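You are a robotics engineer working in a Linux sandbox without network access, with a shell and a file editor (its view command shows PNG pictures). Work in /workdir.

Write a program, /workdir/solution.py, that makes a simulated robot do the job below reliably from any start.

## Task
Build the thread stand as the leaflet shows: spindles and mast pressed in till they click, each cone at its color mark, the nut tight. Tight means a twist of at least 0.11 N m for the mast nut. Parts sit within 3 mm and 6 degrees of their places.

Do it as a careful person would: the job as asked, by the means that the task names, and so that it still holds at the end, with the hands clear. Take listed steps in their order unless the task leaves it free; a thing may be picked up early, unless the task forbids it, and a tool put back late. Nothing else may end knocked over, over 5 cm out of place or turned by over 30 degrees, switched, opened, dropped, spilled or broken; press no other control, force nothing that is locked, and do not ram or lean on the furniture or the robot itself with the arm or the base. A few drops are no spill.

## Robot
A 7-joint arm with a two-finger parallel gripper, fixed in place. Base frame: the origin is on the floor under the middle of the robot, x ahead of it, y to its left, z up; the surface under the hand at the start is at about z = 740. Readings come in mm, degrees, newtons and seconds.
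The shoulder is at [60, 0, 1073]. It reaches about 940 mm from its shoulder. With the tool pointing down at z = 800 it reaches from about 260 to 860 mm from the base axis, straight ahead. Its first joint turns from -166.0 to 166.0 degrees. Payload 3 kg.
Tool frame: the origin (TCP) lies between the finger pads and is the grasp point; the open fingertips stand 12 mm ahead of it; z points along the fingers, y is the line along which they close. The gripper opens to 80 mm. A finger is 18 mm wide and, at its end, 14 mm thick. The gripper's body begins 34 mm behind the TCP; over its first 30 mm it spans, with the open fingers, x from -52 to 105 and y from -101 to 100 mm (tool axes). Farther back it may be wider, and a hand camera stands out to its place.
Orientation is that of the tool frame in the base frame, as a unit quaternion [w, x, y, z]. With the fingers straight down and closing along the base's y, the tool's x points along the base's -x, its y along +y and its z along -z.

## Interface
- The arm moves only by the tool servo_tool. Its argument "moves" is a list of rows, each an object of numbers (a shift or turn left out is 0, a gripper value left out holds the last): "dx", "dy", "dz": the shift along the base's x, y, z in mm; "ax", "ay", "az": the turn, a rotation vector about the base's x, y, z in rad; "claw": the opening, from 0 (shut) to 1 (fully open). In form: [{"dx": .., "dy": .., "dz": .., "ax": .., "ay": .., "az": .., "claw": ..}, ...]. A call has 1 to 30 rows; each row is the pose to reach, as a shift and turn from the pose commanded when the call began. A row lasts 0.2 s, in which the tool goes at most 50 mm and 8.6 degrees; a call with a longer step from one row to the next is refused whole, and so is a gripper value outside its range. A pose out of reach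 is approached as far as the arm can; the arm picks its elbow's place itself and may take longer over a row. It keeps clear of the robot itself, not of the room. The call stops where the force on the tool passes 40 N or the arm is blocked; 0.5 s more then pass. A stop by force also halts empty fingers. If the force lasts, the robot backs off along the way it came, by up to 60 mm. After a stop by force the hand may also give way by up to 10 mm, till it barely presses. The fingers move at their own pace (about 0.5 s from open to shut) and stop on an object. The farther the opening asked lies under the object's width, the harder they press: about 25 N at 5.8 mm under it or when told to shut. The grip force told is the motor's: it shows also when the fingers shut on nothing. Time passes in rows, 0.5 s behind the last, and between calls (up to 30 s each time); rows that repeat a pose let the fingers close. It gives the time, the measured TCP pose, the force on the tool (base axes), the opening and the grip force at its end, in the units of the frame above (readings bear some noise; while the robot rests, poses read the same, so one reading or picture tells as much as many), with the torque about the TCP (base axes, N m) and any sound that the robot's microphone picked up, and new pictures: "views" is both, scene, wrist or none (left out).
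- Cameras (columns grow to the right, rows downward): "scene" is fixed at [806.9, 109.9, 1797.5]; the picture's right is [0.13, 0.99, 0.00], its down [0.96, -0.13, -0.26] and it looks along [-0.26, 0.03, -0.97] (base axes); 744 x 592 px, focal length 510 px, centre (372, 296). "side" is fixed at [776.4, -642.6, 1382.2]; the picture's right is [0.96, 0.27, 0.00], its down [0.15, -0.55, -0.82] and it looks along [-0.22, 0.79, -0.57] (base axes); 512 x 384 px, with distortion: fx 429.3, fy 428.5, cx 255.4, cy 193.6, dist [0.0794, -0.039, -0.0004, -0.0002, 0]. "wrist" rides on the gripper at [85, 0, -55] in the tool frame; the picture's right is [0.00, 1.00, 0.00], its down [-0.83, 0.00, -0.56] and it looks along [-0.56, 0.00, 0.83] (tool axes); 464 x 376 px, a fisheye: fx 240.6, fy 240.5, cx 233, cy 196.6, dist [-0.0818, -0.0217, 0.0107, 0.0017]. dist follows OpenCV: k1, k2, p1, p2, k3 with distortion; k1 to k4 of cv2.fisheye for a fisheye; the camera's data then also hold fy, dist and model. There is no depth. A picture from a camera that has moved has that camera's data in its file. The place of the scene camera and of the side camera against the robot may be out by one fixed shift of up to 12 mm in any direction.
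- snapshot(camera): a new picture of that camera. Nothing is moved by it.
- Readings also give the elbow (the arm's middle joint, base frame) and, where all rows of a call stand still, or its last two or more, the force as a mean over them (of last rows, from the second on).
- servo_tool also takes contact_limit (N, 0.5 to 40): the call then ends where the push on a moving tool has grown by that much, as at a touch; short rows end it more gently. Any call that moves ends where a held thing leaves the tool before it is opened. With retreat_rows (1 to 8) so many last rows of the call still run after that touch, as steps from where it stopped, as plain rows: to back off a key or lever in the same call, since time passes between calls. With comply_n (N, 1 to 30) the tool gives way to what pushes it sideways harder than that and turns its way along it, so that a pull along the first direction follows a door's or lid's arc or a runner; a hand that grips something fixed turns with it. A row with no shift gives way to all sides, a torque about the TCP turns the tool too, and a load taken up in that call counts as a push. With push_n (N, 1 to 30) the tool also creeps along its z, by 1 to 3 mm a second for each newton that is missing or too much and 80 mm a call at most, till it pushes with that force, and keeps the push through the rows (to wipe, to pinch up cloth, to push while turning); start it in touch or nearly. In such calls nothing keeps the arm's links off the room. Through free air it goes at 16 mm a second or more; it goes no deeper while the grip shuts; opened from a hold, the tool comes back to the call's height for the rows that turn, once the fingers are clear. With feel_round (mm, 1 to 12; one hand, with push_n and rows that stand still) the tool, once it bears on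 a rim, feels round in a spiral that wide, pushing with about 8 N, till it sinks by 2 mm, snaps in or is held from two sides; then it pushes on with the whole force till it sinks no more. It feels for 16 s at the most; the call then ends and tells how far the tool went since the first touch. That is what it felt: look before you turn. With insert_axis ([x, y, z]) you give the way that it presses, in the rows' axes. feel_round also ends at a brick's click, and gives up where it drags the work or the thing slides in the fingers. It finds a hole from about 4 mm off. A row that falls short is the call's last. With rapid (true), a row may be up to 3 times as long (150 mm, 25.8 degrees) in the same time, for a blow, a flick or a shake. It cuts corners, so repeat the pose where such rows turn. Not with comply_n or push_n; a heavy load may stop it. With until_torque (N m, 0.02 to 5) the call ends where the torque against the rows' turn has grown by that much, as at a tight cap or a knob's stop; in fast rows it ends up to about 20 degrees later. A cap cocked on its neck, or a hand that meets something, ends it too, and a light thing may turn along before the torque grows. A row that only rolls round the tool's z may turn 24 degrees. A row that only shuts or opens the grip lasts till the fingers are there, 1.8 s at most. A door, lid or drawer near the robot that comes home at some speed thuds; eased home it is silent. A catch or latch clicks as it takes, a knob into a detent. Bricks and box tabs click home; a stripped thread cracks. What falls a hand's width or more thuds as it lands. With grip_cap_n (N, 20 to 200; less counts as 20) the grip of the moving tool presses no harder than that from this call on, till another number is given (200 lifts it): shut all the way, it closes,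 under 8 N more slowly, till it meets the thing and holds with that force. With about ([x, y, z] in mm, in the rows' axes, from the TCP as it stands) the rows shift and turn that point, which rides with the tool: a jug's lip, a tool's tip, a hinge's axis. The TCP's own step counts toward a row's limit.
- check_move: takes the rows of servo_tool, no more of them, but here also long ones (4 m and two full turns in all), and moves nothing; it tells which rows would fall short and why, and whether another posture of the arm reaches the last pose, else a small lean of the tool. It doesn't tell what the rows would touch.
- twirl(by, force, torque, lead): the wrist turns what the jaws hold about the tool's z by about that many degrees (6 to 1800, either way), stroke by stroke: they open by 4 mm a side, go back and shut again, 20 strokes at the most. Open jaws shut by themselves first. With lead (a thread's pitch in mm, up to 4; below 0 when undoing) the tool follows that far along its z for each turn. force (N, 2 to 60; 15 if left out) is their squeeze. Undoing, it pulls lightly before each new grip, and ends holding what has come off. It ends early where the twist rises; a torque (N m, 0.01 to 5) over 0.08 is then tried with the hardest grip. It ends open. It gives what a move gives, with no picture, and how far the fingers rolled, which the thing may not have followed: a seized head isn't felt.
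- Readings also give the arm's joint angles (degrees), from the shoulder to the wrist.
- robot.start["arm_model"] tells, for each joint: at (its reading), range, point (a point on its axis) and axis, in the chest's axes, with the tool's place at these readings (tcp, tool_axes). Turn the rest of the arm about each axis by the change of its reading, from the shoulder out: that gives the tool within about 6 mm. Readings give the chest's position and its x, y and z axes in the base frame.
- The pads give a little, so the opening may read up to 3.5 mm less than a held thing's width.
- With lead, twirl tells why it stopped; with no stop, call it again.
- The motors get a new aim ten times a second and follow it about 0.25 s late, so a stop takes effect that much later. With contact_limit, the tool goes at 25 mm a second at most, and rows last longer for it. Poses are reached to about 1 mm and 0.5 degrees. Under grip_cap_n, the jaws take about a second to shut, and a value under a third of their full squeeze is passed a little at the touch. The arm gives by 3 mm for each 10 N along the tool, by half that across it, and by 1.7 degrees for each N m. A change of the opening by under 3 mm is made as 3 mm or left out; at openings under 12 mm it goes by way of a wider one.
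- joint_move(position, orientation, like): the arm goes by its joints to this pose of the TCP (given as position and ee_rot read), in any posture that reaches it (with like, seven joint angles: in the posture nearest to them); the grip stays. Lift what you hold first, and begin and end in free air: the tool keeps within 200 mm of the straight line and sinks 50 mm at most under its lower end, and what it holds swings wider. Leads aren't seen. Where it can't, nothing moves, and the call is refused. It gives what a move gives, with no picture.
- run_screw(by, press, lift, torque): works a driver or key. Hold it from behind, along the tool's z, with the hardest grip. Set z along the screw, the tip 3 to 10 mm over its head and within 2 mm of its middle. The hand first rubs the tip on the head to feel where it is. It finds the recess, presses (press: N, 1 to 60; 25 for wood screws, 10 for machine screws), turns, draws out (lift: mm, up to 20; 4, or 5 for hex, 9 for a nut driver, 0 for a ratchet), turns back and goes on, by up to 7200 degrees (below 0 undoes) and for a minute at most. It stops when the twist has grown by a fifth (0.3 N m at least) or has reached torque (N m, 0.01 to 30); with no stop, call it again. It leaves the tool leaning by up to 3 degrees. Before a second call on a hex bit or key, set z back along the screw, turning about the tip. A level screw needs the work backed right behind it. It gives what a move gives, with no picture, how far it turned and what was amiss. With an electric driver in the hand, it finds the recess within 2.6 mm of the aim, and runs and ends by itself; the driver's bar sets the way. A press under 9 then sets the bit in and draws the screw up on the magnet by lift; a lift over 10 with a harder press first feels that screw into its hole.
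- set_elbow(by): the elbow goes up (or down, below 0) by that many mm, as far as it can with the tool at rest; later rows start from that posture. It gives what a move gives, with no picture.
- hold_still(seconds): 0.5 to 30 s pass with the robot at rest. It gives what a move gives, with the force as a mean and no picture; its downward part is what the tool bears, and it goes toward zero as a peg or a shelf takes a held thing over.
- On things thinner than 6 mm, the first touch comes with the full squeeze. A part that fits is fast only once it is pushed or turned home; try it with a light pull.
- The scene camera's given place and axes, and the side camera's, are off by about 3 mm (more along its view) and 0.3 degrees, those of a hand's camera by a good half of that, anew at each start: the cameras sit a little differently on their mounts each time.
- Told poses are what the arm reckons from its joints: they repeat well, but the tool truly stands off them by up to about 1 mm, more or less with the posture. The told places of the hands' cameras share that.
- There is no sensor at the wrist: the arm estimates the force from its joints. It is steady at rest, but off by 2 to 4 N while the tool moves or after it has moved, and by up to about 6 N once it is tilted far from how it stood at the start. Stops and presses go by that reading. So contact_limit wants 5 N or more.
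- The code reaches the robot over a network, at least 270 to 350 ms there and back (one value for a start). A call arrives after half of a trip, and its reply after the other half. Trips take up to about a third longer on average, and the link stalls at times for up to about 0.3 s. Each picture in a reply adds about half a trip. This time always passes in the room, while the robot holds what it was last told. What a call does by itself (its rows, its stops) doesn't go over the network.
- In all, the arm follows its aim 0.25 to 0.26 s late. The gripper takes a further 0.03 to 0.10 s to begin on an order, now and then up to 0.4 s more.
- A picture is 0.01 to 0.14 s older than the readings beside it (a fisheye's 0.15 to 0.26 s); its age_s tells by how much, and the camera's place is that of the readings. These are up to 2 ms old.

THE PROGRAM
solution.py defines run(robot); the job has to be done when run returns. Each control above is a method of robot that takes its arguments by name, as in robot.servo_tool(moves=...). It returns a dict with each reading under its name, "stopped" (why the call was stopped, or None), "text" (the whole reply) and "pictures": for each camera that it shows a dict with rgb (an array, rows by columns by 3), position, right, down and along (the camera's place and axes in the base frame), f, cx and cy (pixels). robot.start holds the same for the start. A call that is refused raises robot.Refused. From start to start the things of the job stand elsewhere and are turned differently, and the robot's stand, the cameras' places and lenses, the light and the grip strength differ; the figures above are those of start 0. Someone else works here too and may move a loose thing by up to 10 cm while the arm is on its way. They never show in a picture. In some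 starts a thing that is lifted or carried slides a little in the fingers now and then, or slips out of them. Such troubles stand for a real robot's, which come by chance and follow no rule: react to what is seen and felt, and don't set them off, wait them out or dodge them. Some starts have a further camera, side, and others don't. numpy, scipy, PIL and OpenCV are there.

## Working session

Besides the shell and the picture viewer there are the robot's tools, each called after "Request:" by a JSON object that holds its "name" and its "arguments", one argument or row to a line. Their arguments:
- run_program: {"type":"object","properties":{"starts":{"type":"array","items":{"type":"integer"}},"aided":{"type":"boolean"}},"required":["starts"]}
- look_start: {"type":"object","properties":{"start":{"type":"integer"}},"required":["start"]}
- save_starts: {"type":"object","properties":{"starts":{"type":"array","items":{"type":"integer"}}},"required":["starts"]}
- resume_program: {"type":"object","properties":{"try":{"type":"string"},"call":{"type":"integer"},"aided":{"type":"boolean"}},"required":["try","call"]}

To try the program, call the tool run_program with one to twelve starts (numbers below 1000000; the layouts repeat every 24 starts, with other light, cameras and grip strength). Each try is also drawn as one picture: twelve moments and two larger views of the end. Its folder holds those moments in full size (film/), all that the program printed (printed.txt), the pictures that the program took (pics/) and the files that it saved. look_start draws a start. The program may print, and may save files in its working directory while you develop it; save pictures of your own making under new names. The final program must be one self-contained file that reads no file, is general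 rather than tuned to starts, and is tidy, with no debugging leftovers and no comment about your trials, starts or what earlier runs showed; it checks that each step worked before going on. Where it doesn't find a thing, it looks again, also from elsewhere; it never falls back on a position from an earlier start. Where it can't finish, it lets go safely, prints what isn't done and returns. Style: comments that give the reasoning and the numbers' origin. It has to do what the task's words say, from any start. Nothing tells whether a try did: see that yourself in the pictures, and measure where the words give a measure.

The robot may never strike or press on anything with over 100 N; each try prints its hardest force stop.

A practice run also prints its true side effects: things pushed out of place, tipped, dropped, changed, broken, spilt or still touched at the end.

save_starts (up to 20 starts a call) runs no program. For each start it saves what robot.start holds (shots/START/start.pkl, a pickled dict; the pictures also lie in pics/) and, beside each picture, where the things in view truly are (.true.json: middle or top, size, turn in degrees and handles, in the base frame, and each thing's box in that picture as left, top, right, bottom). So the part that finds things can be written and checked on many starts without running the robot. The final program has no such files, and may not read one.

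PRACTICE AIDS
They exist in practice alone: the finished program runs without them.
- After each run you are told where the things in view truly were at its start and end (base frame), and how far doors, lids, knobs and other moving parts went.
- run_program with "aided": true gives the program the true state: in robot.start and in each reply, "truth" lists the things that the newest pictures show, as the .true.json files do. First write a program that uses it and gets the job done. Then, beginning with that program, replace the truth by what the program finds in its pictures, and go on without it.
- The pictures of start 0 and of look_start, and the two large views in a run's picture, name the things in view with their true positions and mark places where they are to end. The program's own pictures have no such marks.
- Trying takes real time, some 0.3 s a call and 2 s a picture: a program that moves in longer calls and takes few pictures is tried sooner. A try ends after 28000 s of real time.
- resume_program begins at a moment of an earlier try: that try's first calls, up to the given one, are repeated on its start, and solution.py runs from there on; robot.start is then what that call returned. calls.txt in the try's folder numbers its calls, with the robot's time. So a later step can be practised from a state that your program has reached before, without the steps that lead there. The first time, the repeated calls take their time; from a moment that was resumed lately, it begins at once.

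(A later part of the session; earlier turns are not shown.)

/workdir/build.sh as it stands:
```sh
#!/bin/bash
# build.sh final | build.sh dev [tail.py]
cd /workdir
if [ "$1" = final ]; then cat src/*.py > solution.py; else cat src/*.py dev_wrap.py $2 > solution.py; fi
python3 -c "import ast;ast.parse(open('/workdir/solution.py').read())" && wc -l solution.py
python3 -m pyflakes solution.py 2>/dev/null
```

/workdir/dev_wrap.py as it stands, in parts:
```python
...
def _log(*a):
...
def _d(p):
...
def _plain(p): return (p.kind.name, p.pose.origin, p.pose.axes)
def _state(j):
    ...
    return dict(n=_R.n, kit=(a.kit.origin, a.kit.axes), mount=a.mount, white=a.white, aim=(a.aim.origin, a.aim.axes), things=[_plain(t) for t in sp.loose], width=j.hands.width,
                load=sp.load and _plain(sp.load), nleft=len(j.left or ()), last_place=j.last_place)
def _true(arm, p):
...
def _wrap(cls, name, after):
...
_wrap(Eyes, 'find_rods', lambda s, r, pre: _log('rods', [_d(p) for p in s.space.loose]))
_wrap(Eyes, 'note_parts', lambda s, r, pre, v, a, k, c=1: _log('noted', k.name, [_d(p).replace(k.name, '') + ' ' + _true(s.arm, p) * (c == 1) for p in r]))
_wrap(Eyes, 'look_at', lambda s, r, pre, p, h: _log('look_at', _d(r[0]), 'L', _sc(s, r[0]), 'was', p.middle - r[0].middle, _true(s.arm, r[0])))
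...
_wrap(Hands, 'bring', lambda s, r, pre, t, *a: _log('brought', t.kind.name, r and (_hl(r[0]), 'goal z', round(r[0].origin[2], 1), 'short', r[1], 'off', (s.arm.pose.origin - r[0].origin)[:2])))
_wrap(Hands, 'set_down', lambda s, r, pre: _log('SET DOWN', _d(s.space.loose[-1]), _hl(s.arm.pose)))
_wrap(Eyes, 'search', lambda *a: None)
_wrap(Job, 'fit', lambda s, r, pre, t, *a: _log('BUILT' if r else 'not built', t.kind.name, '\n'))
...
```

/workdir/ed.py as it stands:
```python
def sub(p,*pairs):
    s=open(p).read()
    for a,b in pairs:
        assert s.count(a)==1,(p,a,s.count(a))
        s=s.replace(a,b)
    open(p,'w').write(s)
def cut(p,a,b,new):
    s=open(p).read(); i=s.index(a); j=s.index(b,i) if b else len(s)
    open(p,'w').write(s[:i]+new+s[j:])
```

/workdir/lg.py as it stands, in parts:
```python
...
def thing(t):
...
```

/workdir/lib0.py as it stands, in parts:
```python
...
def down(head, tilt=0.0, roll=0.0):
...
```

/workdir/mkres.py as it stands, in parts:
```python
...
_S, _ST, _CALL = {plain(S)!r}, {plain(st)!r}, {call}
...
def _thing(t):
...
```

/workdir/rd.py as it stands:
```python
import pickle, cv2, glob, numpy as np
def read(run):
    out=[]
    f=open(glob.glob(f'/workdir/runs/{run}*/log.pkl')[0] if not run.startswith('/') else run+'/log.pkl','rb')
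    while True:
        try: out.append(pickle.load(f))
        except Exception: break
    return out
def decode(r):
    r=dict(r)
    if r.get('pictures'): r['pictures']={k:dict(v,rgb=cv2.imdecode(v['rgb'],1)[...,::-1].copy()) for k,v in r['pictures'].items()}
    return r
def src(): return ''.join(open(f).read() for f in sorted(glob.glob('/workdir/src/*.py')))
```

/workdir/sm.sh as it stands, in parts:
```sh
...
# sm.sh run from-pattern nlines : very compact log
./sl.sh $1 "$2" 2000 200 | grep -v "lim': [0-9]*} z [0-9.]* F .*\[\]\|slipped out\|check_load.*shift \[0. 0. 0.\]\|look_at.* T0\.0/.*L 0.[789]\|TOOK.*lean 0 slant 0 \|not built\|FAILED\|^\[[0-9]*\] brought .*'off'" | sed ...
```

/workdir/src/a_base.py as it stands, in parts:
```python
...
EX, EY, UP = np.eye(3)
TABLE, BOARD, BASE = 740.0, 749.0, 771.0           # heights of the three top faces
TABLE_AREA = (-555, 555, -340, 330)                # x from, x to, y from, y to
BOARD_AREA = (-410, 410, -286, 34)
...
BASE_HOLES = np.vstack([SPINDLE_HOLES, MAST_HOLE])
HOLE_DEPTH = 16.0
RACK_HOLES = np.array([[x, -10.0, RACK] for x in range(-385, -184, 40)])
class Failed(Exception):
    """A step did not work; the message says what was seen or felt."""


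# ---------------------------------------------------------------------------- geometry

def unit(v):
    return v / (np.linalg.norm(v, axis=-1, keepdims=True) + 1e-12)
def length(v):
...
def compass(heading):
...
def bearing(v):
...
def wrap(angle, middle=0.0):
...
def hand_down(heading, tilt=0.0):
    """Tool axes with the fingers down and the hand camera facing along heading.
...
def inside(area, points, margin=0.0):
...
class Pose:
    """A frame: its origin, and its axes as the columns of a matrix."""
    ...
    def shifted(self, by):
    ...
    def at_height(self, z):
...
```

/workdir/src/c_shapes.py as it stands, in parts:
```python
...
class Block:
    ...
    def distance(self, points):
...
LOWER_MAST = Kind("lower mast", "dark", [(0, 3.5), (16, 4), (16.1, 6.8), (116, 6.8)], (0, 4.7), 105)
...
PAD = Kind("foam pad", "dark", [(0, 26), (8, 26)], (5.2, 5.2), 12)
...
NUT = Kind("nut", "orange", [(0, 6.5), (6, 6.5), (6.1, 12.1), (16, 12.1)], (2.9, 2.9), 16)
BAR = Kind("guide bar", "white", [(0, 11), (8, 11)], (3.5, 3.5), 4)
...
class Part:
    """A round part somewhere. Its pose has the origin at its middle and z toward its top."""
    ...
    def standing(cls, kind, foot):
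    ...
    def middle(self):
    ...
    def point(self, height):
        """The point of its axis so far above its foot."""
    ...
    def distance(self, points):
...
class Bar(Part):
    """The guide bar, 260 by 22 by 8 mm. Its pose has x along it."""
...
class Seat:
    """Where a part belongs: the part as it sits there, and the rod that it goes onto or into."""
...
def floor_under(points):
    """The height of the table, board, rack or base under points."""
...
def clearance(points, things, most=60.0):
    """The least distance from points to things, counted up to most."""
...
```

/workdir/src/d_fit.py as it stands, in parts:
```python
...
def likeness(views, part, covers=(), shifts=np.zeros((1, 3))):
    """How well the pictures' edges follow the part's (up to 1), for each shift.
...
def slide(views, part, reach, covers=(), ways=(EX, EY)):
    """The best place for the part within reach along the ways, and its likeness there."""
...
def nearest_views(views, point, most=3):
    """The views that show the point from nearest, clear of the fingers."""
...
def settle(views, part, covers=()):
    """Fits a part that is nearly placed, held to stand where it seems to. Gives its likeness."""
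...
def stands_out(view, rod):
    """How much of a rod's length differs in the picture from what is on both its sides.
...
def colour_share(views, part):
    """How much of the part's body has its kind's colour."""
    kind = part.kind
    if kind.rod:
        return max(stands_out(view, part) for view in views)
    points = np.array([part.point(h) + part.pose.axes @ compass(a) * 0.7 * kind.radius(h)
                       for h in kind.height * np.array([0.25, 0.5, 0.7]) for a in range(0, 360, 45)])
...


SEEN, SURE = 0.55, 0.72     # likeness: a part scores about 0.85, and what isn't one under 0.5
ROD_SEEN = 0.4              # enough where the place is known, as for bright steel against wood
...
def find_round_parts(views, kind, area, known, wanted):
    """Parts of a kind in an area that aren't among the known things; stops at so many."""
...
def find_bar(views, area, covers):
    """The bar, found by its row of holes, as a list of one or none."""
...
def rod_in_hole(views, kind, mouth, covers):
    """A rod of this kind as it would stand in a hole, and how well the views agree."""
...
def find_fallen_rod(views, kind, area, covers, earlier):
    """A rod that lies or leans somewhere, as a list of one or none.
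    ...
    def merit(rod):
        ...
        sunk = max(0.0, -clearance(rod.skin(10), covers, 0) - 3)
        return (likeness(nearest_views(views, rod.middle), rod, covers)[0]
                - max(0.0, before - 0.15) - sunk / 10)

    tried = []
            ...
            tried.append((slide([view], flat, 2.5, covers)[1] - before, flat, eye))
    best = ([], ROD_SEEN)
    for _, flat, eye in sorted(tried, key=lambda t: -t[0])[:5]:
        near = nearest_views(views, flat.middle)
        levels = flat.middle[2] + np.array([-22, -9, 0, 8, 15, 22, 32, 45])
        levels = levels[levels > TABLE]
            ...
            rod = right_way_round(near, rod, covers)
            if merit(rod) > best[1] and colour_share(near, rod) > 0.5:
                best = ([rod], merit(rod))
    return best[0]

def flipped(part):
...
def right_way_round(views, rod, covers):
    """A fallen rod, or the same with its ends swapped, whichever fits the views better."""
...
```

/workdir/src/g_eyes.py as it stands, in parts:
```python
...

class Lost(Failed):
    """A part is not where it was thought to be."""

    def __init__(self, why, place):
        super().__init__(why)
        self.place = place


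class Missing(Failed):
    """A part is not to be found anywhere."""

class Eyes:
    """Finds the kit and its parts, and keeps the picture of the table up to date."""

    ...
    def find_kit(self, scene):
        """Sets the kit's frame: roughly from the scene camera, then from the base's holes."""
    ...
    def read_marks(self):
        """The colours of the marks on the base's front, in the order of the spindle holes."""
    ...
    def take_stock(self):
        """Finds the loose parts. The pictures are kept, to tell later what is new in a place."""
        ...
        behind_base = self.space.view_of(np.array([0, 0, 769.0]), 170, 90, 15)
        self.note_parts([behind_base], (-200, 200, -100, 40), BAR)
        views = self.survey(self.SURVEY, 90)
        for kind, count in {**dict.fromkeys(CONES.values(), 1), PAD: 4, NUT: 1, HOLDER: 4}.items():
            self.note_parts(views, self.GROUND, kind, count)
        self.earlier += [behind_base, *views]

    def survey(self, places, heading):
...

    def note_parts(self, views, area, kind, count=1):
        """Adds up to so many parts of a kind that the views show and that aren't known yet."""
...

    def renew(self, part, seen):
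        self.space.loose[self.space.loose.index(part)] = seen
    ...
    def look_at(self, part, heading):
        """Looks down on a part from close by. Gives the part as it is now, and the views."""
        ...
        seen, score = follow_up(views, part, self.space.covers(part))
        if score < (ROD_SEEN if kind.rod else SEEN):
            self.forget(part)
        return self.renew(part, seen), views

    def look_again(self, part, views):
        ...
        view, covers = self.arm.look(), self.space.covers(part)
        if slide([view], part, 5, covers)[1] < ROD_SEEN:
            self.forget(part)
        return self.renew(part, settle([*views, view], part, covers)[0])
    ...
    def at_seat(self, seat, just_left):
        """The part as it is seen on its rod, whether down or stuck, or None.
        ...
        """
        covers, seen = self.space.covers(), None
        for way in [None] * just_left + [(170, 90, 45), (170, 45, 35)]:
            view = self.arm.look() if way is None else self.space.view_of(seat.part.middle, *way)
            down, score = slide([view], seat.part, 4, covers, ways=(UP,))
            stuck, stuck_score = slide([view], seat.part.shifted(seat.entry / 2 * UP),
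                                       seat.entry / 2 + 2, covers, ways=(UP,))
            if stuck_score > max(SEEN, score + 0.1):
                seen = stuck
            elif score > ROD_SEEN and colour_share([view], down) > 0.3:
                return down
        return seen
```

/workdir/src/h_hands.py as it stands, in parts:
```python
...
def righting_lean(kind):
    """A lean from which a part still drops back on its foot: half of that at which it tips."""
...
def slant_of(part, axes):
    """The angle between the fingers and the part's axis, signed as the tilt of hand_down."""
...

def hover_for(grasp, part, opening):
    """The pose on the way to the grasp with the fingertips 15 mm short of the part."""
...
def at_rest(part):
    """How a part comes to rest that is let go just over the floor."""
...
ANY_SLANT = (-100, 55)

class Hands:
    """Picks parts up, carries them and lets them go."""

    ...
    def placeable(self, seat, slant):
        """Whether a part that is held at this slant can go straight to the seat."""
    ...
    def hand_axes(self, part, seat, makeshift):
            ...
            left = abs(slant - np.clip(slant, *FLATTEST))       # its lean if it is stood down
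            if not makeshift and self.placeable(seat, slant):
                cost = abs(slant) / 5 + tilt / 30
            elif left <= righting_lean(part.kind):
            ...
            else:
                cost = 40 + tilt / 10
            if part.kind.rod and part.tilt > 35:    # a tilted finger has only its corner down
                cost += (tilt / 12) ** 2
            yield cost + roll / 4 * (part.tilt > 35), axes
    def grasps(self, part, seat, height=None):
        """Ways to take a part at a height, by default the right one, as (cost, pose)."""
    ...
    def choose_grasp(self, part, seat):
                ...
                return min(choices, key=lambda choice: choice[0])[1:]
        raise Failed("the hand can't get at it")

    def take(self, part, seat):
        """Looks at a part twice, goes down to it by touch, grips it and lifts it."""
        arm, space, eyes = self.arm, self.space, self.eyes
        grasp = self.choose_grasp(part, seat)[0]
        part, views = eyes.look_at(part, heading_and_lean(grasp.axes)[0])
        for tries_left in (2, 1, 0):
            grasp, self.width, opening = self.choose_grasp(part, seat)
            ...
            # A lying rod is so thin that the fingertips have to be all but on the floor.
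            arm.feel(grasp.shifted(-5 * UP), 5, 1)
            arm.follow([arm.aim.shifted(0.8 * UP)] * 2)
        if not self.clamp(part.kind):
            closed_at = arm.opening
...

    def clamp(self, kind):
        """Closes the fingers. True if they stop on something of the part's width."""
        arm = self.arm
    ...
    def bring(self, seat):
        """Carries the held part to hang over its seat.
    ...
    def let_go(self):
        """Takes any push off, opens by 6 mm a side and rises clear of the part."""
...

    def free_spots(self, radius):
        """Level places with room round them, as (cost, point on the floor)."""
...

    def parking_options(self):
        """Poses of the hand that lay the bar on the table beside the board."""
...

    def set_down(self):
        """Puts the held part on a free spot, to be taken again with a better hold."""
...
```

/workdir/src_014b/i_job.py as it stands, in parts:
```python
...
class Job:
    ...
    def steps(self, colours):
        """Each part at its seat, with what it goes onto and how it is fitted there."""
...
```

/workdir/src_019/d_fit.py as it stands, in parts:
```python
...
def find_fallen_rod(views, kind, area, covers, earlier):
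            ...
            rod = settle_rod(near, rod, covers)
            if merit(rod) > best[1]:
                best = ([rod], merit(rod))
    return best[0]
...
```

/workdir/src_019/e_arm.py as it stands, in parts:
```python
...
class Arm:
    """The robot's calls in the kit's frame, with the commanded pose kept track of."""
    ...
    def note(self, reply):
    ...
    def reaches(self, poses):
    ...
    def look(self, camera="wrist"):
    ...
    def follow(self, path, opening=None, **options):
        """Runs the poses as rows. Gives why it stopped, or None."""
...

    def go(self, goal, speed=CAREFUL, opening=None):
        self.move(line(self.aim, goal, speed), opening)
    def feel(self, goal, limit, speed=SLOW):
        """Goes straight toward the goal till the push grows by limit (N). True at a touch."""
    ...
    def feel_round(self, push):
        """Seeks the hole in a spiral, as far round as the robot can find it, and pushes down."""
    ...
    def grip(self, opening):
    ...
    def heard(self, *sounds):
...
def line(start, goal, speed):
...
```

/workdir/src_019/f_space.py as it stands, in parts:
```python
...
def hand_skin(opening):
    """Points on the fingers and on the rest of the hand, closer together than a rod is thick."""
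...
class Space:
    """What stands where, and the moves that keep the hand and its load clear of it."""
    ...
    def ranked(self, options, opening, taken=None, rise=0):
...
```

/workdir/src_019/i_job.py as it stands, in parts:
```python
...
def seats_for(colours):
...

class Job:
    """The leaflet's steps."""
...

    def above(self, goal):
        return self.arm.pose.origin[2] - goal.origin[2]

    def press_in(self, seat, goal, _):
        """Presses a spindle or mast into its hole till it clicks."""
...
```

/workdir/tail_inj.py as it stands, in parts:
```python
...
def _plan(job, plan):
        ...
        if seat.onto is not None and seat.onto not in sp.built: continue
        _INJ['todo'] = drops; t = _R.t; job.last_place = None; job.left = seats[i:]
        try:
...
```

```bash
cd /workdir; python3 - <<'E'
from ed import *
# ---- eyes
p='src/g_eyes.py'
cut(p,'class Lost(Failed):','class Eyes:','''class Lost(Failed):
    """A part is not where it was thought to be."""

    def __init__(self, why, part):
        super().__init__(why)
        self.part = part


''')
sub(p,('''        self.note_parts([behind_base], (-200, 200, -100, 40), BAR)
''','''        self.space.loose += self.new_parts([behind_base], (-200, 200, -100, 40), BAR)
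'''),('''            self.note_parts(views, self.GROUND, kind, count)
''','''            self.space.loose += self.new_parts(views, self.GROUND, kind, count)
'''))
cut(p,'    def note_parts(','    def renew(','''    def new_parts(self, views, area, kind, count=1, mistaken=()):
        """Up to so many parts of a kind that the views show and that aren't known yet."""
        known = self.space.floors[2:] + self.space.covers()
        if kind is BAR:
            return find_bar(views, area, known)
        known += [*self.mirages, *mistaken]
        if not kind.rod:
            return find_round_parts(views, kind, area, known, count)
        # A rod that slips over a hole drops back into it.
        sockets = [part.point(part.kind.height) for part in self.space.built if part.kind is LOWER_MAST]
        tried = [rod_in_hole(views, kind, mouth, known) for mouth in (*RACK_HOLES, *BASE_HOLES, *sockets)
                 if clearance(mouth[None] + 10 * UP, known, 3) > 2]
        rod, score = max(tried, key=lambda pair: pair[1])
        return [rod] if score > ROD_SEEN else find_fallen_rod(views, kind, area, known, self.earlier)

    def review(self, views, area):
        """Finds the loose parts again that a falling one has knocked aside."""
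        space = self.space
        for part in [p for p in space.loose if inside(area, p.middle) and not p.kind.rod]:
            near, covers = nearest_views(views, part.middle), space.covers(part)
            if near and slide(near, part, 4, covers)[1] < ROD_SEEN:
                found = ([] if part.kind is BAR else
                         find_round_parts(views, part.kind, around(part, 90), covers, 1))
                # Unless it is plainly seen somewhere else, it may only be hidden.
                if found and likeness(nearest_views(views, found[0].middle), found[0], covers)[0] > SURE:
                    self.renew(part, found[0])

    def sweeps(self, lost):
        """Yields pictures and their area: round a lost part's last place, then of the whole table."""
        if lost is not None:
            views = []
            for heading, slant in ((90, 5), (45, 28), (135, 28)):
                with suppress(NoView):
                    views.append(self.space.view_of(np.r_[lost.middle[:2], 765], 220, heading, slant))
            yield views, around(lost, 190)
        yield self.survey(self.SURVEY + self.GAP, 90), self.WHOLE_TABLE
        yield self.survey(self.SURVEY + self.GAP + self.RIM, 30), self.WHOLE_TABLE

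    def search(self, kind, lost=None):
        """Looks for one more part of a kind and adds it to the loose ones. False if there is none."""
        for views, area in self.sweeps(lost):
            mistaken = []
            while views and len(mistaken) < 4:
                found = self.new_parts(views, area, kind, 1, mistaken)
                if not found:
                    break
                if self.is_real(found[0]):
                    self.review(views, area)
                    return True
                mistaken += found
        return False

    def is_real(self, part):
        """Takes a close look at what seems to be a part, and keeps it if it is one."""
        self.space.loose.append(part)
        try:
            part, views = self.look_at(part, 90)
        except (Lost, NoView):
            self.space.loose = [other for other in self.space.loose if other is not part]
            return False
        if part.kind.rod and part.tilt > 35:
            self.renew(part, right_way_round(views, part, self.space.covers(part)))
        return True

    def forget(self, part, why="it isn't where it was last seen"):
        self.space.loose.remove(part)
        raise Lost(why, part)

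''')
sub(p,('''        if score < (ROD_SEEN if kind.rod else SEEN):
            self.forget(part)
''','''        if kind.rod and lying:      # its outline is faint, but it has to stand out from the floor
            there = score > 0.8 * ROD_SEEN and colour_share(views, seen) > 0.55
        else:
            there = score > (ROD_SEEN if kind.rod else SEEN)
        if not there:
            self.forget(part)
'''),
('''        if slide([view], part, 5, covers)[1] < ROD_SEEN:
''','''        if slide([view], part, 5, covers)[1] < ROD_SEEN * (0.7 if part.kind.rod else 1):
'''),
('''class Eyes:
''','''def around(part, reach):
    """The area of the table within reach of a part."""
    low, high = (np.repeat(Eyes.WHOLE_TABLE[i::2], 2) for i in (0, 1))
    return np.clip(np.repeat(part.middle[:2], 2) + reach * np.array([-1, 1, -1, 1]), low, high)


class Eyes:
'''),
('''        covers, seen = self.space.covers(), None
        for way in [None] * just_left + [(170, 90, 45), (170, 45, 35)]:
            view = self.arm.look() if way is None else self.space.view_of(seat.part.middle, *way)
''','''        covers, seen = self.space.covers(), None
        for way in [None] * just_left + [(170, 90, 45), (170, 45, 35)]:
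            view = self.arm.look() if way is None else self.space.view_of(seat.part.middle, *way)
            if seat.kind is BAR and way is not None:        # it may have turned about the stud
                turned = max((Bar(seat.part.middle, heading) for heading in np.arange(-90, 90, 1.5)),
                             key=lambda bar: likeness([view], bar, covers)[0])
                turned, score = settle([view], turned, covers)
                if score > SEEN:
                    return turned
'''))
p='src/d_fit.py'
sub(p,('''        return (likeness(nearest_views(views, rod.middle), rod, covers)[0]
                - max(0.0, before - 0.15) - sunk / 10)
''','''        near = nearest_views(views, rod.middle)
        if not near or clearance(rod.middle[None], covers, 1) < 0:
            return 0.0
        return (likeness(near, rod, covers)[0] - 0.4 * (1 - colour_share(near, rod))
                - max(0.0, before - 0.15) - sunk / 10)
'''),('''    best = ([], ROD_SEEN)
''','''    best = ([], 0.7 * ROD_SEEN)       # a close look will tell
'''),('''            if merit(rod) > best[1] and colour_share(near, rod) > 0.5:
''','''            if merit(rod) > best[1]:
'''),('''        near = nearest_views(views, flat.middle)
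        levels''','''        near = nearest_views(views, flat.middle) or views
        levels'''),
('return max(stands_out(view, part) for view in views)','return float(np.mean([stands_out(view, part) for view in views]))'))
sub('src/a_base.py',('''    """A step did not work; the message says what was seen or felt."""
''','''    """A step did not work; the message says what was seen or felt."""


class Hopeless(Failed):
    """Trying the step again would not help."""
'''))

# ---- hands
p='src/h_hands.py'
sub(p,('''class Hands:
''','''class Blocked(Failed):
    """There is no room for the hand at a part."""

    def __init__(self, part):
        super().__init__("the hand can't get at it")
        self.part = part


class Hands:
'''),
('''        raise Failed("the hand can't get at it")
''','''        raise Blocked(part)
'''),
('''            if not makeshift and self.placeable(seat, slant):
''','''            if seat and not makeshift and self.placeable(seat, slant):
'''),
('''            else:
                cost = 40 + tilt / 10
''','''            else:       # a rod can go by way of the rack if the hand can stand it up
                cost = 40 + tilt / 10 + 6 * (part.kind.rod and not ANY_SLANT[0] < slant < ANY_SLANT[1])
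'''),
('''        kind = part.kind
        elsewhere = sorted(np.arange(10, kind.height - 9, 12), key=lambda h: abs(h - kind.height / 2))
        for height in [None, *elsewhere]:
''','''        kind = part.kind
        for height in grip_places(kind):
'''),
('''def hover_for(''','''def grip_places(kind):
    """None, for the right grip height, and then makeshift ones from the middle outward."""
    return [None, *sorted(np.arange(10, kind.height - 9, 12), key=lambda h: abs(h - kind.height / 2))]


def hover_for('''),
('''        """Looks at a part twice, goes down to it by touch, grips it and lifts it."""
''','''        """Looks at a part twice, goes down to it by touch, grips it and lifts it.

        The hold is chosen to suit the seat, if there is one.
        """
'''),
('''            arm.feel(grasp.shifted(-5 * UP), 5, 1)
            arm.follow([arm.aim.shifted(0.8 * UP)] * 2)
''','''            self.skim_floor()
'''),
('''    def clamp(self, kind):
''','''    def skim_floor(self):
        """Lowers the fingertips onto the floor just under them and lifts them off it again."""
        self.arm.feel(self.arm.aim.shifted(-5 * UP), 5, 1)
        self.arm.follow([self.arm.aim.shifted(0.8 * UP)] * 2)

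    def clamp(self, kind):
'''))
cut(p,'    def free_spots(','    def parking_options(','''    def into_hole(self, goal):
        """Lowers the held rod into the hole under it by touch. True if it clicks."""
        arm = self.arm
        arm.feel(goal.shifted(-2 * UP), 7)
        if not arm.heard("snap", "click") and arm.above(goal) > HOLE_DEPTH - 5:     # on the rim
            arm.feel_round(12)
            if not arm.heard("snap", "click") and arm.above(goal) > HOLE_DEPTH - 3:
                raise Failed("it did not find its hole")
        return arm.heard("snap", "click")

    def stand_in_rack(self):
        """Puts the held rod back in a free hole of the rack. False if this hold doesn't allow it."""
        space = self.space
        for mouth in RACK_HOLES[::-1]:
            seat = Seat(Part.standing(space.load.kind, mouth - HOLE_DEPTH * UP))
            brought = clearance(seat.part.skin(10), space.loose, 6) > 5 and self.bring(seat)
            if brought:
                self.into_hole(brought[0])
                self.let_go()
                space.loose.append(seat.part)
                return True
        return False

    def free_spots(self, reach, radius, avoid):
        """Level places for a part, as (cost, point on the floor).

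        The part extends by the vector reach both ways from its middle, and by radius round that.
        """
        spots = np.array([[x, y, 0.0] for x in range(-490, 491, 20) for y in range(-300, -30, 20)])
        spots[:, 2] = floor_under(spots)
        body = spots[:, None] + np.outer(np.linspace(-1, 1, 5), reach) + 6 * UP
        rim = body[:, :, None] + (radius + 10) * np.array([compass(a) for a in range(0, 360, 45)])
        things = self.space.floors[2:] + self.space.covers()
        room = np.min([thing.distance(body) for thing in things], axis=(0, 2)) - radius
        free = (np.ptp(floor_under(rim), axis=(1, 2)) == 0) & (room > 20)
        if avoid is not None:
            free &= avoid.distance(spots) > 150
        # A short way means less chance to slip. From the board, a part has farther to roll
        # before it falls off the table.
        cost = (np.linalg.norm((spots - self.arm.aim.origin)[:, :2], axis=1) / 120
                - np.minimum(room, 70) / 20 + 5 * ~inside(BOARD_AREA, spots, -30)
                + abs(np.linalg.norm((spots - self.arm.shoulder)[:, :2], axis=1) - 540) / 100)
        return [(cost[i], spots[i]) for i in np.argsort(cost) if free[i]][:60:2]

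    def resting_options(self, avoid):
        """Poses of the hand that stand the held part down or lay it down, as (cost, pose).

        A part that can't be stood up with this hold is laid across the arm's reach, the way
        in which the hand can lie over farthest.
        """
        load, shoulder = self.space.load, self.arm.shoulder
        kind, skin, options = load.kind, load.skin(8), []
        slant = slant_of(load, np.eye(3))
        spots = {(heading, lying): self.free_spots(lying * kind.height / 2 * compass(heading),
                                                   kind.width / 2, avoid)
                 for heading in range(0, 360, 15) for lying in (False, True)}
        for tilt in {*np.arange(-55, 56, 5.0), float(np.clip(slant, -58, 58))}:
            lean = abs(wrap(slant - tilt))
            if lean <= righting_lean(kind) and not kind.rod:
                cost, lying = lean / 5, False
            elif abs(lean - 92) < 38:
                cost, lying = 20 + abs(lean - 92) / 3 + abs(tilt) / 10, True
            else:
                continue
            for heading in range(0, 360, 15):
                axes = hand_down(heading, tilt)
                offset = [*(axes @ load.middle)[:2], (skin @ axes[2]).min()]
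                for spot_cost, spot in spots[heading, lying]:
                    radial = abs(np.cos(np.radians(heading - bearing(spot - shoulder))))
                    options.append((cost + spot_cost + 8 * radial * lying, Pose(spot - offset, axes)))
        return options

''')
cut(p,'    def set_down(self):',None,'''    def set_down(self, avoid=None):
        """Puts the held part on a free spot, well away from a part that is to be avoided."""
        arm, space = self.arm, self.space
        if space.load.kind.rod and self.stand_in_rack():
            return
        options = self.parking_options() if space.load.kind is BAR else self.resting_options(avoid)
        # Where the fingertips stand out under the part, it drops the last few millimetres.
        option = space.best([(cost + drop / 2, pose.shifted(drop * UP))
                             for cost, pose in options for drop in (0, 2.5, 5, 8)],
                            self.width + 10)
        if option is None:
            raise Failed("there is no room to set it down")
        space.travel(option[1].shifted(18 * UP))
        arm.feel(option[1].shifted(-1 * UP), 5, 3)
        part = space.load.moved(arm.pose)
        self.let_go()
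        space.loose.append(at_rest(part))

    def could_take(self, part, without):
        """Whether the hand could get at a part if some loose ones weren't there."""
        space = copy(self.space)
        space.loose = [other for other in space.loose if other not in without]
        return any(any(space.ranked(self.grasps(part, None, height), part.kind.width + 9, part))
                   for height in grip_places(part.kind)[::2])

    def make_room(self, part):
        """Moves a neighbour that keeps the hand from a part; if there is none, pushes the part."""
        gaps = {other: clearance(other.skin(12), [part], 110) for other in self.space.loose
                if other is not part and not other.kind.rod}
        near = sorted((other for other in gaps if gaps[other] < 110), key=gaps.get)
        for count, other in enumerate(near, 1):
            if self.could_take(part, near[:count]) and self.could_take(other, []):
                self.take(other, None)
                self.set_down(avoid=part)
                return
        self.shove(part)

    def shoves(self, part):
        """Ways to push a part to where it can be taken, as (cost, the hand's first pose, shift).

        A rod is pushed at its end, as it would only roll back from a push on its side.
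        """
        space, skin, fingers, options = self.space, part.skin(6), hand_skin(0)[0], []
        walls = space.floors[2:] + space.covers(part)
        ends = (bearing(part.axis), bearing(-part.axis))
        for heading in ends if part.kind.rod else range(0, 360, 45):
            way, side = compass(heading), compass(heading + 90)
            for shift in np.outer((35, 70, 110, 160), way):
                moved = part.shifted(shift)
                if (not inside(TABLE_AREA, moved.middle, -60)
                        or clearance(np.linspace(part.middle, moved.middle, 20), walls, 1) < 0):
                    break
                if not self.could_take(moved, [part]):
                    continue
                rear = part.middle + way * ((skin - part.middle) @ way).min()
                for turned, tilt, aside in product((0, 90, 180, 270), (0, 8, -8, 16, -16, 30, -30),
                                                   (0, 5, -5, 9, -9)):
                    axes = hand_down(heading + turned, tilt)
                    tips = fingers @ axes.T
                    tips = tips[tips[:, 2] < tips[:, 2].min() + min(part.kind.width, 20)]
                    tip = way * ((tips @ way).max() + 4) + side * ((tips @ side).mean() + aside)
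                    start = Pose(rear - tip, axes).at_height(floor_under(rear) + 2 - tips[:, 2].min())
                    cost = length(shift) / 20 + abs(tilt) / 6 + abs(aside) / 4
                    options.append((cost + space.turning_cost(start), start, shift))
                break
        return options

    def shove(self, part):
        """Pushes a part along the floor with shut fingers. It has to be looked for afterward."""
        arm, space = self.arm, self.space
        without = copy(space)
        without.loose = [other for other in space.loose if other is not part]
        for _, start, shift in islice(space.ranked(self.shoves(part), 0, part), 150):
            way = line(start, start.shifted(shift), 10)
            if all(without.room(pose, 0) > 0 for pose in way) and arm.reaches(way)[0].all():
                space.travel(start.shifted(40 * UP), 0)
                if not arm.feel(start, 7, 6):
                    self.skim_floor()
                    arm.feel(arm.aim.shifted(shift + 4 * unit(shift)), 10, 5)
                pushed = part.shifted((arm.aim.origin - start.origin) * [1, 1, 0])
                arm.go(arm.aim.shifted(40 * UP - 4 * unit(shift)), opening=40)
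                self.eyes.forget(self.eyes.renew(part, pushed), "it was pushed out of a tight place")
        raise Hopeless(f"the hand can't get at the {part.kind.name}")
''')
sub('src/e_arm.py',('''    def go(self, goal, speed=CAREFUL''','''    def above(self, goal):
        return self.pose.origin[2] - goal.origin[2]

    def go(self, goal, speed=CAREFUL'''))

# ---- job
p='src/i_job.py'
cut(p,'class Job:',None,'''def is_home(seen, seat):
    """Down within the 3 mm that the task allows and the bar square within half of its 6 degrees.

    A picture may be out by another 0.6 mm.
    """
    askew = seat.kind is BAR and abs(seen.pose.axes[1, 0]) > np.sin(np.radians(3))
    return seen.middle[2] - seat.part.middle[2] < 3.6 and not askew


class Job:
    """The leaflet's steps."""

    TRIES = 14      # for one part; freeing a fallen one and standing it up takes up to six

    def __init__(self, robot):
        self.robot = robot
        self.arm = Arm(robot)
        self.space = Space(self.arm)
        self.eyes = Eyes(self.space)
        self.hands = Hands(self.space, self.eyes)
        self.left = None        # the seats that are still empty
        self.lost = None        # a part that has gone missing, at its last known place
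        self.has_lain = False   # whether the part in work was picked up lying

    def run(self):
        try:
            self.prepare()
            self.build()
            print("The thread stand is built.")
        except (Failed, self.robot.Refused) as trouble:
            print(f"Stopped: {trouble}.")
            if self.left != []:
                names = [seat.kind.name for seat in self.left] if self.left else ["all parts"]
                print(f"Not fitted: {', '.join(names)}.")
        self.withdraw()

    def prepare(self):
        self.eyes.find_kit(self.robot.start["pictures"]["scene"])
        self.left = seats_for(self.eyes.read_marks())
        self.eyes.take_stock()
        # The hand fits between the leaflet and the base only while the base is bare, so the
        # bar is picked up early and waits on the table.
        self.attempt(next(seat for seat in self.left if seat.kind is BAR), self.park)

    def build(self):
        seats = list(self.left)
        for seat in seats:
            self.attempt(seat, self.fit)
            self.space.built.append(seat.part)
            self.left.remove(seat)
        # Turning the nut could have taken the bar along.
        bar = next(seat for seat in seats if seat.kind is BAR)
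        self.space.built.remove(bar.part)
        seen = self.eyes.at_seat(bar, just_left=True)
        self.space.built.append(seen or bar.part)
        if seen is None or not is_home(seen, bar):
            raise Failed("the guide bar is not square to the base")

    def attempt(self, seat, action):
        """Takes a part for the seat and runs the action with it, till that succeeds."""
        space, self.has_lain, failures = self.space, False, 0
        for count in range(self.TRIES):
            try:
                if self.lost is not None and self.find_lost(seat):
                    return
                # After two failures with one hold, it is time for another.
                if space.load is not None and (failures >= 2 or space.load.kind is not seat.kind):
                    failures = 0
                    self.hands.set_down()
                if space.load is None:
                    failures = 0
                    self.fetch(seat, first=count == 0)
                if space.load is not None and action(seat):
                    return
            except Hopeless:
                raise
            except Failed as trouble:
                print(f"{seat.kind.name}: {trouble}")
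                failures += 1
                self.recover(trouble)
        raise Hopeless(f"the {seat.kind.name} could not be fitted")

    def find_lost(self, seat):
        """Looks for the lost part. True if it has slid down its rod into the seat by itself."""
        lost, seen = self.lost, None
        if (lost.kind is seat.kind and not seat.kind.rod and seat.onto in self.space.built
                and length((lost.middle - seat.part.middle)[:2]) < 60):
            seen = self.eyes.at_seat(seat, just_left=False)
        if seen is None:
            self.eyes.search(lost.kind, lost)       # if it isn't found now, then when it is needed
        elif seat.kind is NUT or not is_home(seen, seat):
            self.space.loose.append(seen)
        self.lost = None
        return seen is not None and seen not in self.space.loose

    def fetch(self, seat, first):
        """Takes a part for the seat, or makes room for that.

        At the first try it is the easiest one. Later it is the one that was last set down or
        found again, as that may lie in the way.
        """
        def effort(part):
            options = self.space.ranked(self.hands.grasps(part, seat), part.kind.width + 12, part)
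            return next(options, [99])[0]

        if not (any(part.kind is seat.kind for part in self.space.loose)
                or self.eyes.search(seat.kind)):
            raise Hopeless(f"no {seat.kind.name} is to be seen")
        parts = [part for part in self.space.loose if part.kind is seat.kind]
        part = min(parts, key=effort) if first else parts[-1]
        self.has_lain |= part.tilt > 35
        try:
            self.hands.take(part, seat)
        except Blocked as blocked:
            self.hands.make_room(blocked.part)

    def recover(self, trouble):
        """Gets the hand clear after a step that failed."""
        arm, space = self.arm, self.space
        if isinstance(trouble, Lost):
            self.lost = trouble.part
        if isinstance(trouble, Slipped) and space.load and not self.hands.clamp(space.load.kind):
            self.lost, space.load = space.load.moved(arm.pose), None
            arm.grip(self.hands.width + 20)
        arm.follow(line(arm.aim, arm.pose.shifted(40 * UP), 10))

    def park(self, _):
        self.hands.set_down()
        return True

    def fit(self, seat):
        """Puts the held part in its seat. False if it had to be set down for a better hold."""
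        brought = self.hands.bring(seat)
        if brought is None:
            self.hands.set_down()
            return False
        way = self.press_in if seat.kind.rod else self.screw_on if seat.kind is NUT else self.slip_on
        way(seat, *brought)
        return True

    def press_in(self, seat, goal, _):
        """Presses a spindle or mast into its hole till it clicks."""
        arm, space = self.arm, self.space
        clicked = self.hands.into_hole(goal)
        # The catch takes up to 25 N, for which the arm gives by 8 mm.
        for limit in (28, 34):
            if not clicked:
                arm.feel(arm.aim.shifted(-(max(arm.above(goal), 0) + 11) * UP), limit, 3)
                clicked = arm.heard("snap", "click")
        if not clicked and self.has_lain and seat.kind is not LOWER_MAST and arm.above(goal) < 3:
            # Its ends look much alike, but only the foot takes the catch.
            space.load = flipped(space.load)
            raise Failed("it went all the way in without a click, so it is upside down")
        self.hands.let_go()
        if not clicked:     # a new hold, straight from above, presses better
            raise Lost("it did not click", seat.part)

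    def slip_on(self, seat, goal, short):
        """Threads a pad, holder, cone or the bar on its rod and sees that it is down."""
        arm = self.arm
        # The rod has to widen the hole of a pinched pad.
        limit = 9 if seat.kind is PAD else 6
        if arm.feel(goal.shifted(short * UP), limit, 5) and arm.above(goal) > short + 4:
            arm.feel_round(8)
            if arm.above(goal) > short + 2:
                arm.feel(arm.aim.at_height(goal.origin[2] + short), 9)
            if arm.above(goal) > short + 5:
                raise Failed("it did not go on")
        self.hands.let_go()
        seen = self.eyes.at_seat(seat, just_left=True)
        if seen is None:
            raise Lost("it is not on its rod", seat.part)
        if not is_home(seen, seat):
            self.space.loose.append(seen)
            raise Failed("it does not sit right")

    def screw_on(self, seat, goal, _):
        """Sets the nut on the stud and turns it till it is tight."""
        arm = self.arm
        arm.feel(goal, 6, 3)
        if arm.above(goal) > seat.entry - 1.5:
            arm.feel_round(6)
        for _ in range(3):
            tight, on_nut = self.tighten(), arm.aim
            self.hands.let_go()
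            seen = self.eyes.at_seat(seat, just_left=True)
            if seen is None:
                raise Lost("it is not on the stud", seat.part)
            if tight and is_home(seen, seat):
                return
            # Its thread may have taken, so it is not lifted off but turned again where it is.
            self.space.travel(on_nut.shifted(30 * UP))
            arm.feel(on_nut.shifted(-1 * UP), 6)
        raise Hopeless("the nut does not get tight")

    def tighten(self):
        """Turns the nut, which takes six turns of 1 mm pitch. True once it holds the torque."""
        arm = self.arm
        for _ in range(5):
            # 0.15 N m leaves a margin over the 0.11 asked for.
            reply = arm.note(self.robot.twirl(by=720, force=15, torque=0.15, lead=1.0))
            arm.aim = arm.pose
            if "rose to the torque" in reply["text"]:
                return True
        return False

    def withdraw(self):
        """Sets down what is still held and takes the hand up and away from the stand."""
        arm, space = self.arm, self.space
        troubles = (Failed, self.robot.Refused)
        if space.load is not None:
            with suppress(*troubles):
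                self.hands.set_down()
        try:
            if space.load is not None:      # no spot was found: onto whatever is under it
                arm.feel(arm.aim.at_height(TABLE), 6)
                self.hands.let_go()
            side = bearing(arm.aim.origin - arm.shoulder)
            space.travel(Pose(arm.shoulder + 400 * compass(side), hand_down(side)).at_height(1120))
        except troubles as trouble:
            print(f"The hand could not withdraw: {trouble}.")
''')
# ---- dev wrapper
p='dev_wrap.py'
sub(p,("last_place=j.last_place)","lost=j.lost and _plain(j.lost), squash=sp.load and sp.load.squash, has_lain=j.has_lain)"),
("_wrap(Eyes, 'note_parts', lambda s, r, pre, v, a, k, c=1:","_wrap(Eyes, 'new_parts', lambda s, r, pre, v, a, k, c=1, m=():"),
("_wrap(Hands, 'set_down', lambda s, r, pre:","_wrap(Hands, 'make_room', lambda s, r, pre, p: _log('MADE ROOM'))\n_wrap(Hands, 'set_down', lambda s, r, pre:"),
("_wrap(Eyes, 'search', lambda *a: None)","_wrap(Eyes, 'search', lambda s, r, *a: _log('SEARCH', r and _d(s.space.loose[-1])))"))
sub('tail_inj.py',("job.last_place = None","job.lost = None"))
E
cat mkres.py; ./build.sh dev; sort -k1,1n -k2,2n /tmp/odd0.txt /tmp/odd1.txt | sed 's/np.float64//' | awk '/found \[\]/' | cut -c1-110; cat /tmp/odd0.txt /tmp/odd1.txt | wc -l
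```

```text
"""mkres.py run call [nleft] -> tail_res.py: the state after that call, for resume_program (append own tail defining after(job))."""
import sys,pickle,base64
from rd import *
run,call=sys.argv[1],int(sys.argv[2]); L=read(run)
st={k:v for k,v in L[0][2].items() if k in('arm_model','chest position','chest axes')}
off=0
if L[0][0]=='start' and 'offset' in L[0][1]: off=L[0][1]['offset']
S=[k for n,k,r in L if n=='state' and k['n']==call]
if S: S=S[0]
else:
    S=dict([k for n,k,r in L if n=='tag' and k['n']<=call][-1],nleft=int(sys.argv[3]),load=None,last_place=None,aim=None,old=True)
def plain(x):
    if isinstance(x,np.ndarray): return x.tolist()
    if isinstance(x,dict): return {k:plain(v) for k,v in x.items()}
    if isinstance(x,(list,tuple)): return [plain(v) for v in x]
    if isinstance(x,np.generic): return x.item()
    return x
open('tail_res.py','w').write(f'''
_S, _ST, _CALL = {plain(S)!r}, {plain(st)!r}, {call}
_K = {{k.name: k for k in (SPINDLE, LOWER_MAST, UPPER_MAST, PAD, HOLDER, NUT, BAR, *CONES.values())}}
def _thing(t):
    p = Bar(t[1]) if t[0] == 'guide bar' else Part(_K[t[0]], t[1]); p.pose = Pose(t[1], t[2]); return p
def after(job):
    job.prepare = lambda: None; job.run()
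def run(robot):
    robot.start = dict(_ST, **robot.start)
    robot = _Rec(robot); robot.n = _CALL; job = Job(robot); a = job.arm
    a.set_frame(Pose(*_S['kit'])); a.mount, a.white = np.array(_S['mount']), np.array(_S['white'])
    if _S['aim']: a.aim = Pose(*_S['aim'])
    steps = seats_for(('yellow', 'green', 'red', 'blue')); done = len(steps) - _S['nleft']
    job.left, job.space.built = steps[done:], [s.part for s in steps[:done]]
    if _S.get('old'): _S['things'] = [t for t in _S['things'] if not inside(BASE_AREA, np.array(t[1]))]
    job.space.loose = [_thing(t) for t in _S['things']]; job.space.load = _S['load'] and _thing(_S['load']); job.hands.width = _S.get('width', 0)
    job.last_place = None if _S['last_place'] is None else np.array(_S['last_place'])
    robot.job = job
    try: after(job)
    except Exception:
        _log(_tb.format_exc()); print(_tb.format_exc()[-700:])
    print('calls', robot.n, 'time', round(robot.t), 'real', round(_tm.time() - robot.t0))
''')
2503 solution.py
0
```

```bash
cd /workdir; python3 - <<'E'
from ed import *
sub('mkres.py',("    job.last_place = None if _S['last_place'] is None else np.array(_S['last_place'])\n","    job.lost = _S.get('lost') and _thing(_S['lost'])\n    if job.space.load: job.space.load.squash = _S.get('squash') or 1.0\n"))
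E
cat t2.py; cat fake.py | head -70; sleep 420; cat /tmp/odd0.txt /tmp/odd1.txt | wc -l
```

```text
# dry run of planning with the fake robot and pictures replaced by a perfect eye
from ds import *
from fake import Fake
import time,sys
s=int(sys.argv[1]); V=load(s); L=read(f'009_start{s}'); k=[k for n,k,r in L if n=='tag'][0]
f=Fake(0); f.start=decode(L[0][2]); f.p=np.array(f.start['position'],float); f.R=Rotation.from_quat(np.roll(f.start['ee_rot'],-1))
j=Job(f); j.arm.set_frame(Pose(*k['kit']).at_height(0)); sp=j.space
T={(t['name'],tuple(t['centre'])):t for v in V if v.name in('survey','marks') for t in v.truth}
for t in T.values():
    kd=kind_of(t['name'])
    if kd and kd is not SPINDLE:
        tl=np.radians(t['tilt']); sp.loose.append(Part(kd,t['at'],np.cos(tl)*UP+np.sin(tl)*(EY if t['at'][1]>0 else -EY)))
sp.loose+=[Part.standing(SPINDLE,[x,-10,749]) for x in (-385,-345,-305,-265)]+[Part.standing(LOWER_MAST,[-225,-10,751]),Part.standing(UPPER_MAST,[-185,-10,751]),Bar([0,0,765.]),Part.standing(NUT,[300,-260,749])]
E=j.eyes; E.look_at=lambda p,h:(sp.view_of(p.point(p.kind.grip),130,h,5) and p,[]); E.look_again=lambda p,v:p; E.check_load=lambda:None; E.at_seat=lambda t,just_left:t.part
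f.twirl=lambda **k:dict(f.rep(),text='rose to the torque')
old=f.servo_tool
def servo(moves,**k):
    r=old(moves,**k); r['finger_force']=25; r['text']='heard: snap'
    if moves[0].get('claw')==0: f.op=r['opening']=j.hands.width-1
    return r
f.servo_tool=servo
def hl(p): h,l=heading_and_lean(p.axes); return f'h{h:.0f} l{length(l):.0f}'
ot=Hands.take
def take(s,p,seat): ot(s,p,seat); print('took',p.kind.name,p.middle,round(p.tilt),hl(s.arm.pose),'sl',round(slant_of(sp.load,np.eye(3))),end=' | ')
Hands.take=take
ob=Hands.bring
def bring(s,*a): r=ob(s,*a); print(r and (hl(r[0]),r[1]),f't{f.t:.0f} cpu{time.process_time():.0f}'); return r
Hands.bring=bring
osd=Hands.set_down
def sd(s): osd(s); r=sp.loose[-1]; print('set',r.middle,round(r.tilt),hl(s.arm.pose)); return r
Hands.set_down=sd
j.left=seats_for(('yellow','green','red','blue'))
#GO
j.attempt(j.left[-2],j.park); j.build(); j.withdraw()
"""A stand-in robot without physics or pictures, to catch plain errors before a real run."""
from rd import *
from scipy.spatial.transform import Rotation
class Fake:
    class Refused(Exception): pass
    def __init__(s,n):
        s.start=pickle.load(open(f'shots/{n}/start.pkl','rb')); s.p=np.array(s.start['position'],float); s.R=Rotation.from_quat(np.roll(s.start['ee_rot'],-1)); s.t=0; s.op=80
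    def rep(s,**k): return dict(position=s.p.tolist(),ee_rot=np.roll(s.R.as_quat(),1).tolist(),opening=s.op,finger_force=0,stopped=None,text='',time=s.t,**{'joint angles':[]},**k)
    def servo_tool(s,moves,**k):
        assert 1<=len(moves)<=30
        lp,lR=np.zeros(3),Rotation.identity()
        for m in moves:
            d=np.array([m.get(a,0) for a in ('dx','dy','dz')]); R=Rotation.from_rotvec([m.get(a,0) for a in ('ax','ay','az')])
            assert np.linalg.norm(d-lp)<=50,np.linalg.norm(d-lp); assert np.degrees((R*lR.inv()).magnitude())<=8.6,np.degrees((R*lR.inv()).magnitude())
            lp,lR=d,R; s.op=m.get('claw',s.op/80)*80
        s.p=s.p+lp; s.R=lR*s.R; s.t+=.2*len(moves)+.9; return s.rep()
    def check_move(s,moves): s.t+=.35; return dict(text='every row is in reach')
    def set_elbow(s,by): return s.rep()
    def snapshot(s,camera): s.t+=.5; return dict(pictures={camera:s.start['pictures'][camera]})
0
```

```bash
cd /workdir; ps aux | grep odd.py | head -3; sleep 240; sort -k1,1n -k2,2n /tmp/odd0.txt /tmp/odd1.txt | sed 's/np.float64//' | cut -c1-110 | awk '/found \[\]/ {print; next} {n++} END {print n, "found"}'
```

```text
agent     6882  0.0  0.0   4320  2668 ?        S    09:38   0:00 grep odd.py
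 found
```

```bash
cd /workdir; sed -i 's/^def sd(s): osd(s);/def sd(s,avoid=None): osd(s,avoid);/' t2.py; time OMP_NUM_THREADS=1 python3 - 48 < t2.py 2>&1 | cut -c1-150 | tail -26;  sort -k1,1n -k2,2n /tmp/odd0.txt /tmp/odd1.txt | sed 's/np.float64//' | cut -c1-110 | awk '/found \[\]/ {print; next} {n++} END {print n, "found"}'
```

```text
took guide bar [  0.   0. 765.] 0 h180 l16 sl 0 | set [-500. -190.  744.] 0 h-90 l0
took spindle [-265.   -10.   794.5] 0 h-150 l0 sl 0 | ('h165 l0', 0) t54 cpu6
took spindle [-345.   -10.   794.5] 0 h-150 l0 sl 0 | ('h165 l0', 0) t85 cpu9
took spindle [-385.   -10.   794.5] 0 h-165 l0 sl 0 | ('h165 l0', 0) t114 cpu12
took spindle [-305.   -10.   794.5] 0 h135 l0 sl 0 | ('h120 l0', 0) t142 cpu14
took foam pad [-402.5 -164.4  753. ] 0 h150 l0 sl 0 | ('h135 l0', 30) t170 cpu20
took foam pad [-307.7 -164.4  753. ] 0 h150 l0 sl 0 | ('h135 l0', 30) t199 cpu26
took foam pad [-198.1  -93.   753. ] 0 h135 l0 sl 0 | ('h135 l0', 30) t229 cpu32
took foam pad [-360.   -68.2  753. ] 0 h105 l0 sl 0 | ('h45 l0', 30) t260 cpu37
took cone holder [ -63.1 -267.7  768. ] 0 h60 l0 sl 0 | ('h45 l0', 6) t287 cpu41
took cone holder [-164.2 -251.4  768. ] 0 h60 l0 sl 0 | ('h45 l0', 6) t315 cpu44
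took cone holder [ 144.8 -229.6  768. ] 0 h60 l0 sl 0 | ('h45 l0', 6) t344 cpu47
took cone holder [-218.  -333.4  754. ] 97 h90 l8 sl -105 | None t367 cpu48
set [-230.  -240.   762.7] 98 h180 l10
took cone holder [-230.  -240.   762.7] 98 h180 l28 sl -70 | None t392 cpu50
set [-253.4 -122.   767.9] 0 h-150 l58
took cone holder [-253.4 -122.   767.9] 0 h-150 l0 sl 0 | ('h135 l0', 6) t426 cpu54
took lower mast [-225.  -10.  809.] 0 h180 l0 sl 0 | ('h150 l0', 0) t457 cpu56
took yellow cone [ 386.6 -198.6  802. ] 0 h120 l0 sl 0 | ('h165 l0', 0) t487 cpu58
took green cone [234.7 -55.  802. ] 0 h135 l0 sl 0 | ('h-180 l0', 0) t519 cpu61
took red cone [ 234.6 -159.6  802. ] 0 h135 l0 sl 0 | ('h150 l0', 0) t548 cpu63
took blue cone [336.5  17.1 802. ] 0 h60 l20 sl 20 | ('h135 l20', 0) t579 cpu66
took upper mast [-185.   -10.   817.2] 0 h165 l0 sl 0 | ('h150 l0', 0) t609 cpu68
took guide bar [-500. -190.  744.] 0 h90 l0 sl 0 | ('h0 l0', 0) t640 cpu69
took nut [ 300. -260.  757.] 0 h15 l0 sl 0 | ('h-180 l0', 0) t673 cpu71
 found
real	1m46.265s
user	1m10.931s
sys	0m0.258s
```

```bash
cd /workdir; ./build.sh dev
```

```text
2503 solution.py
```

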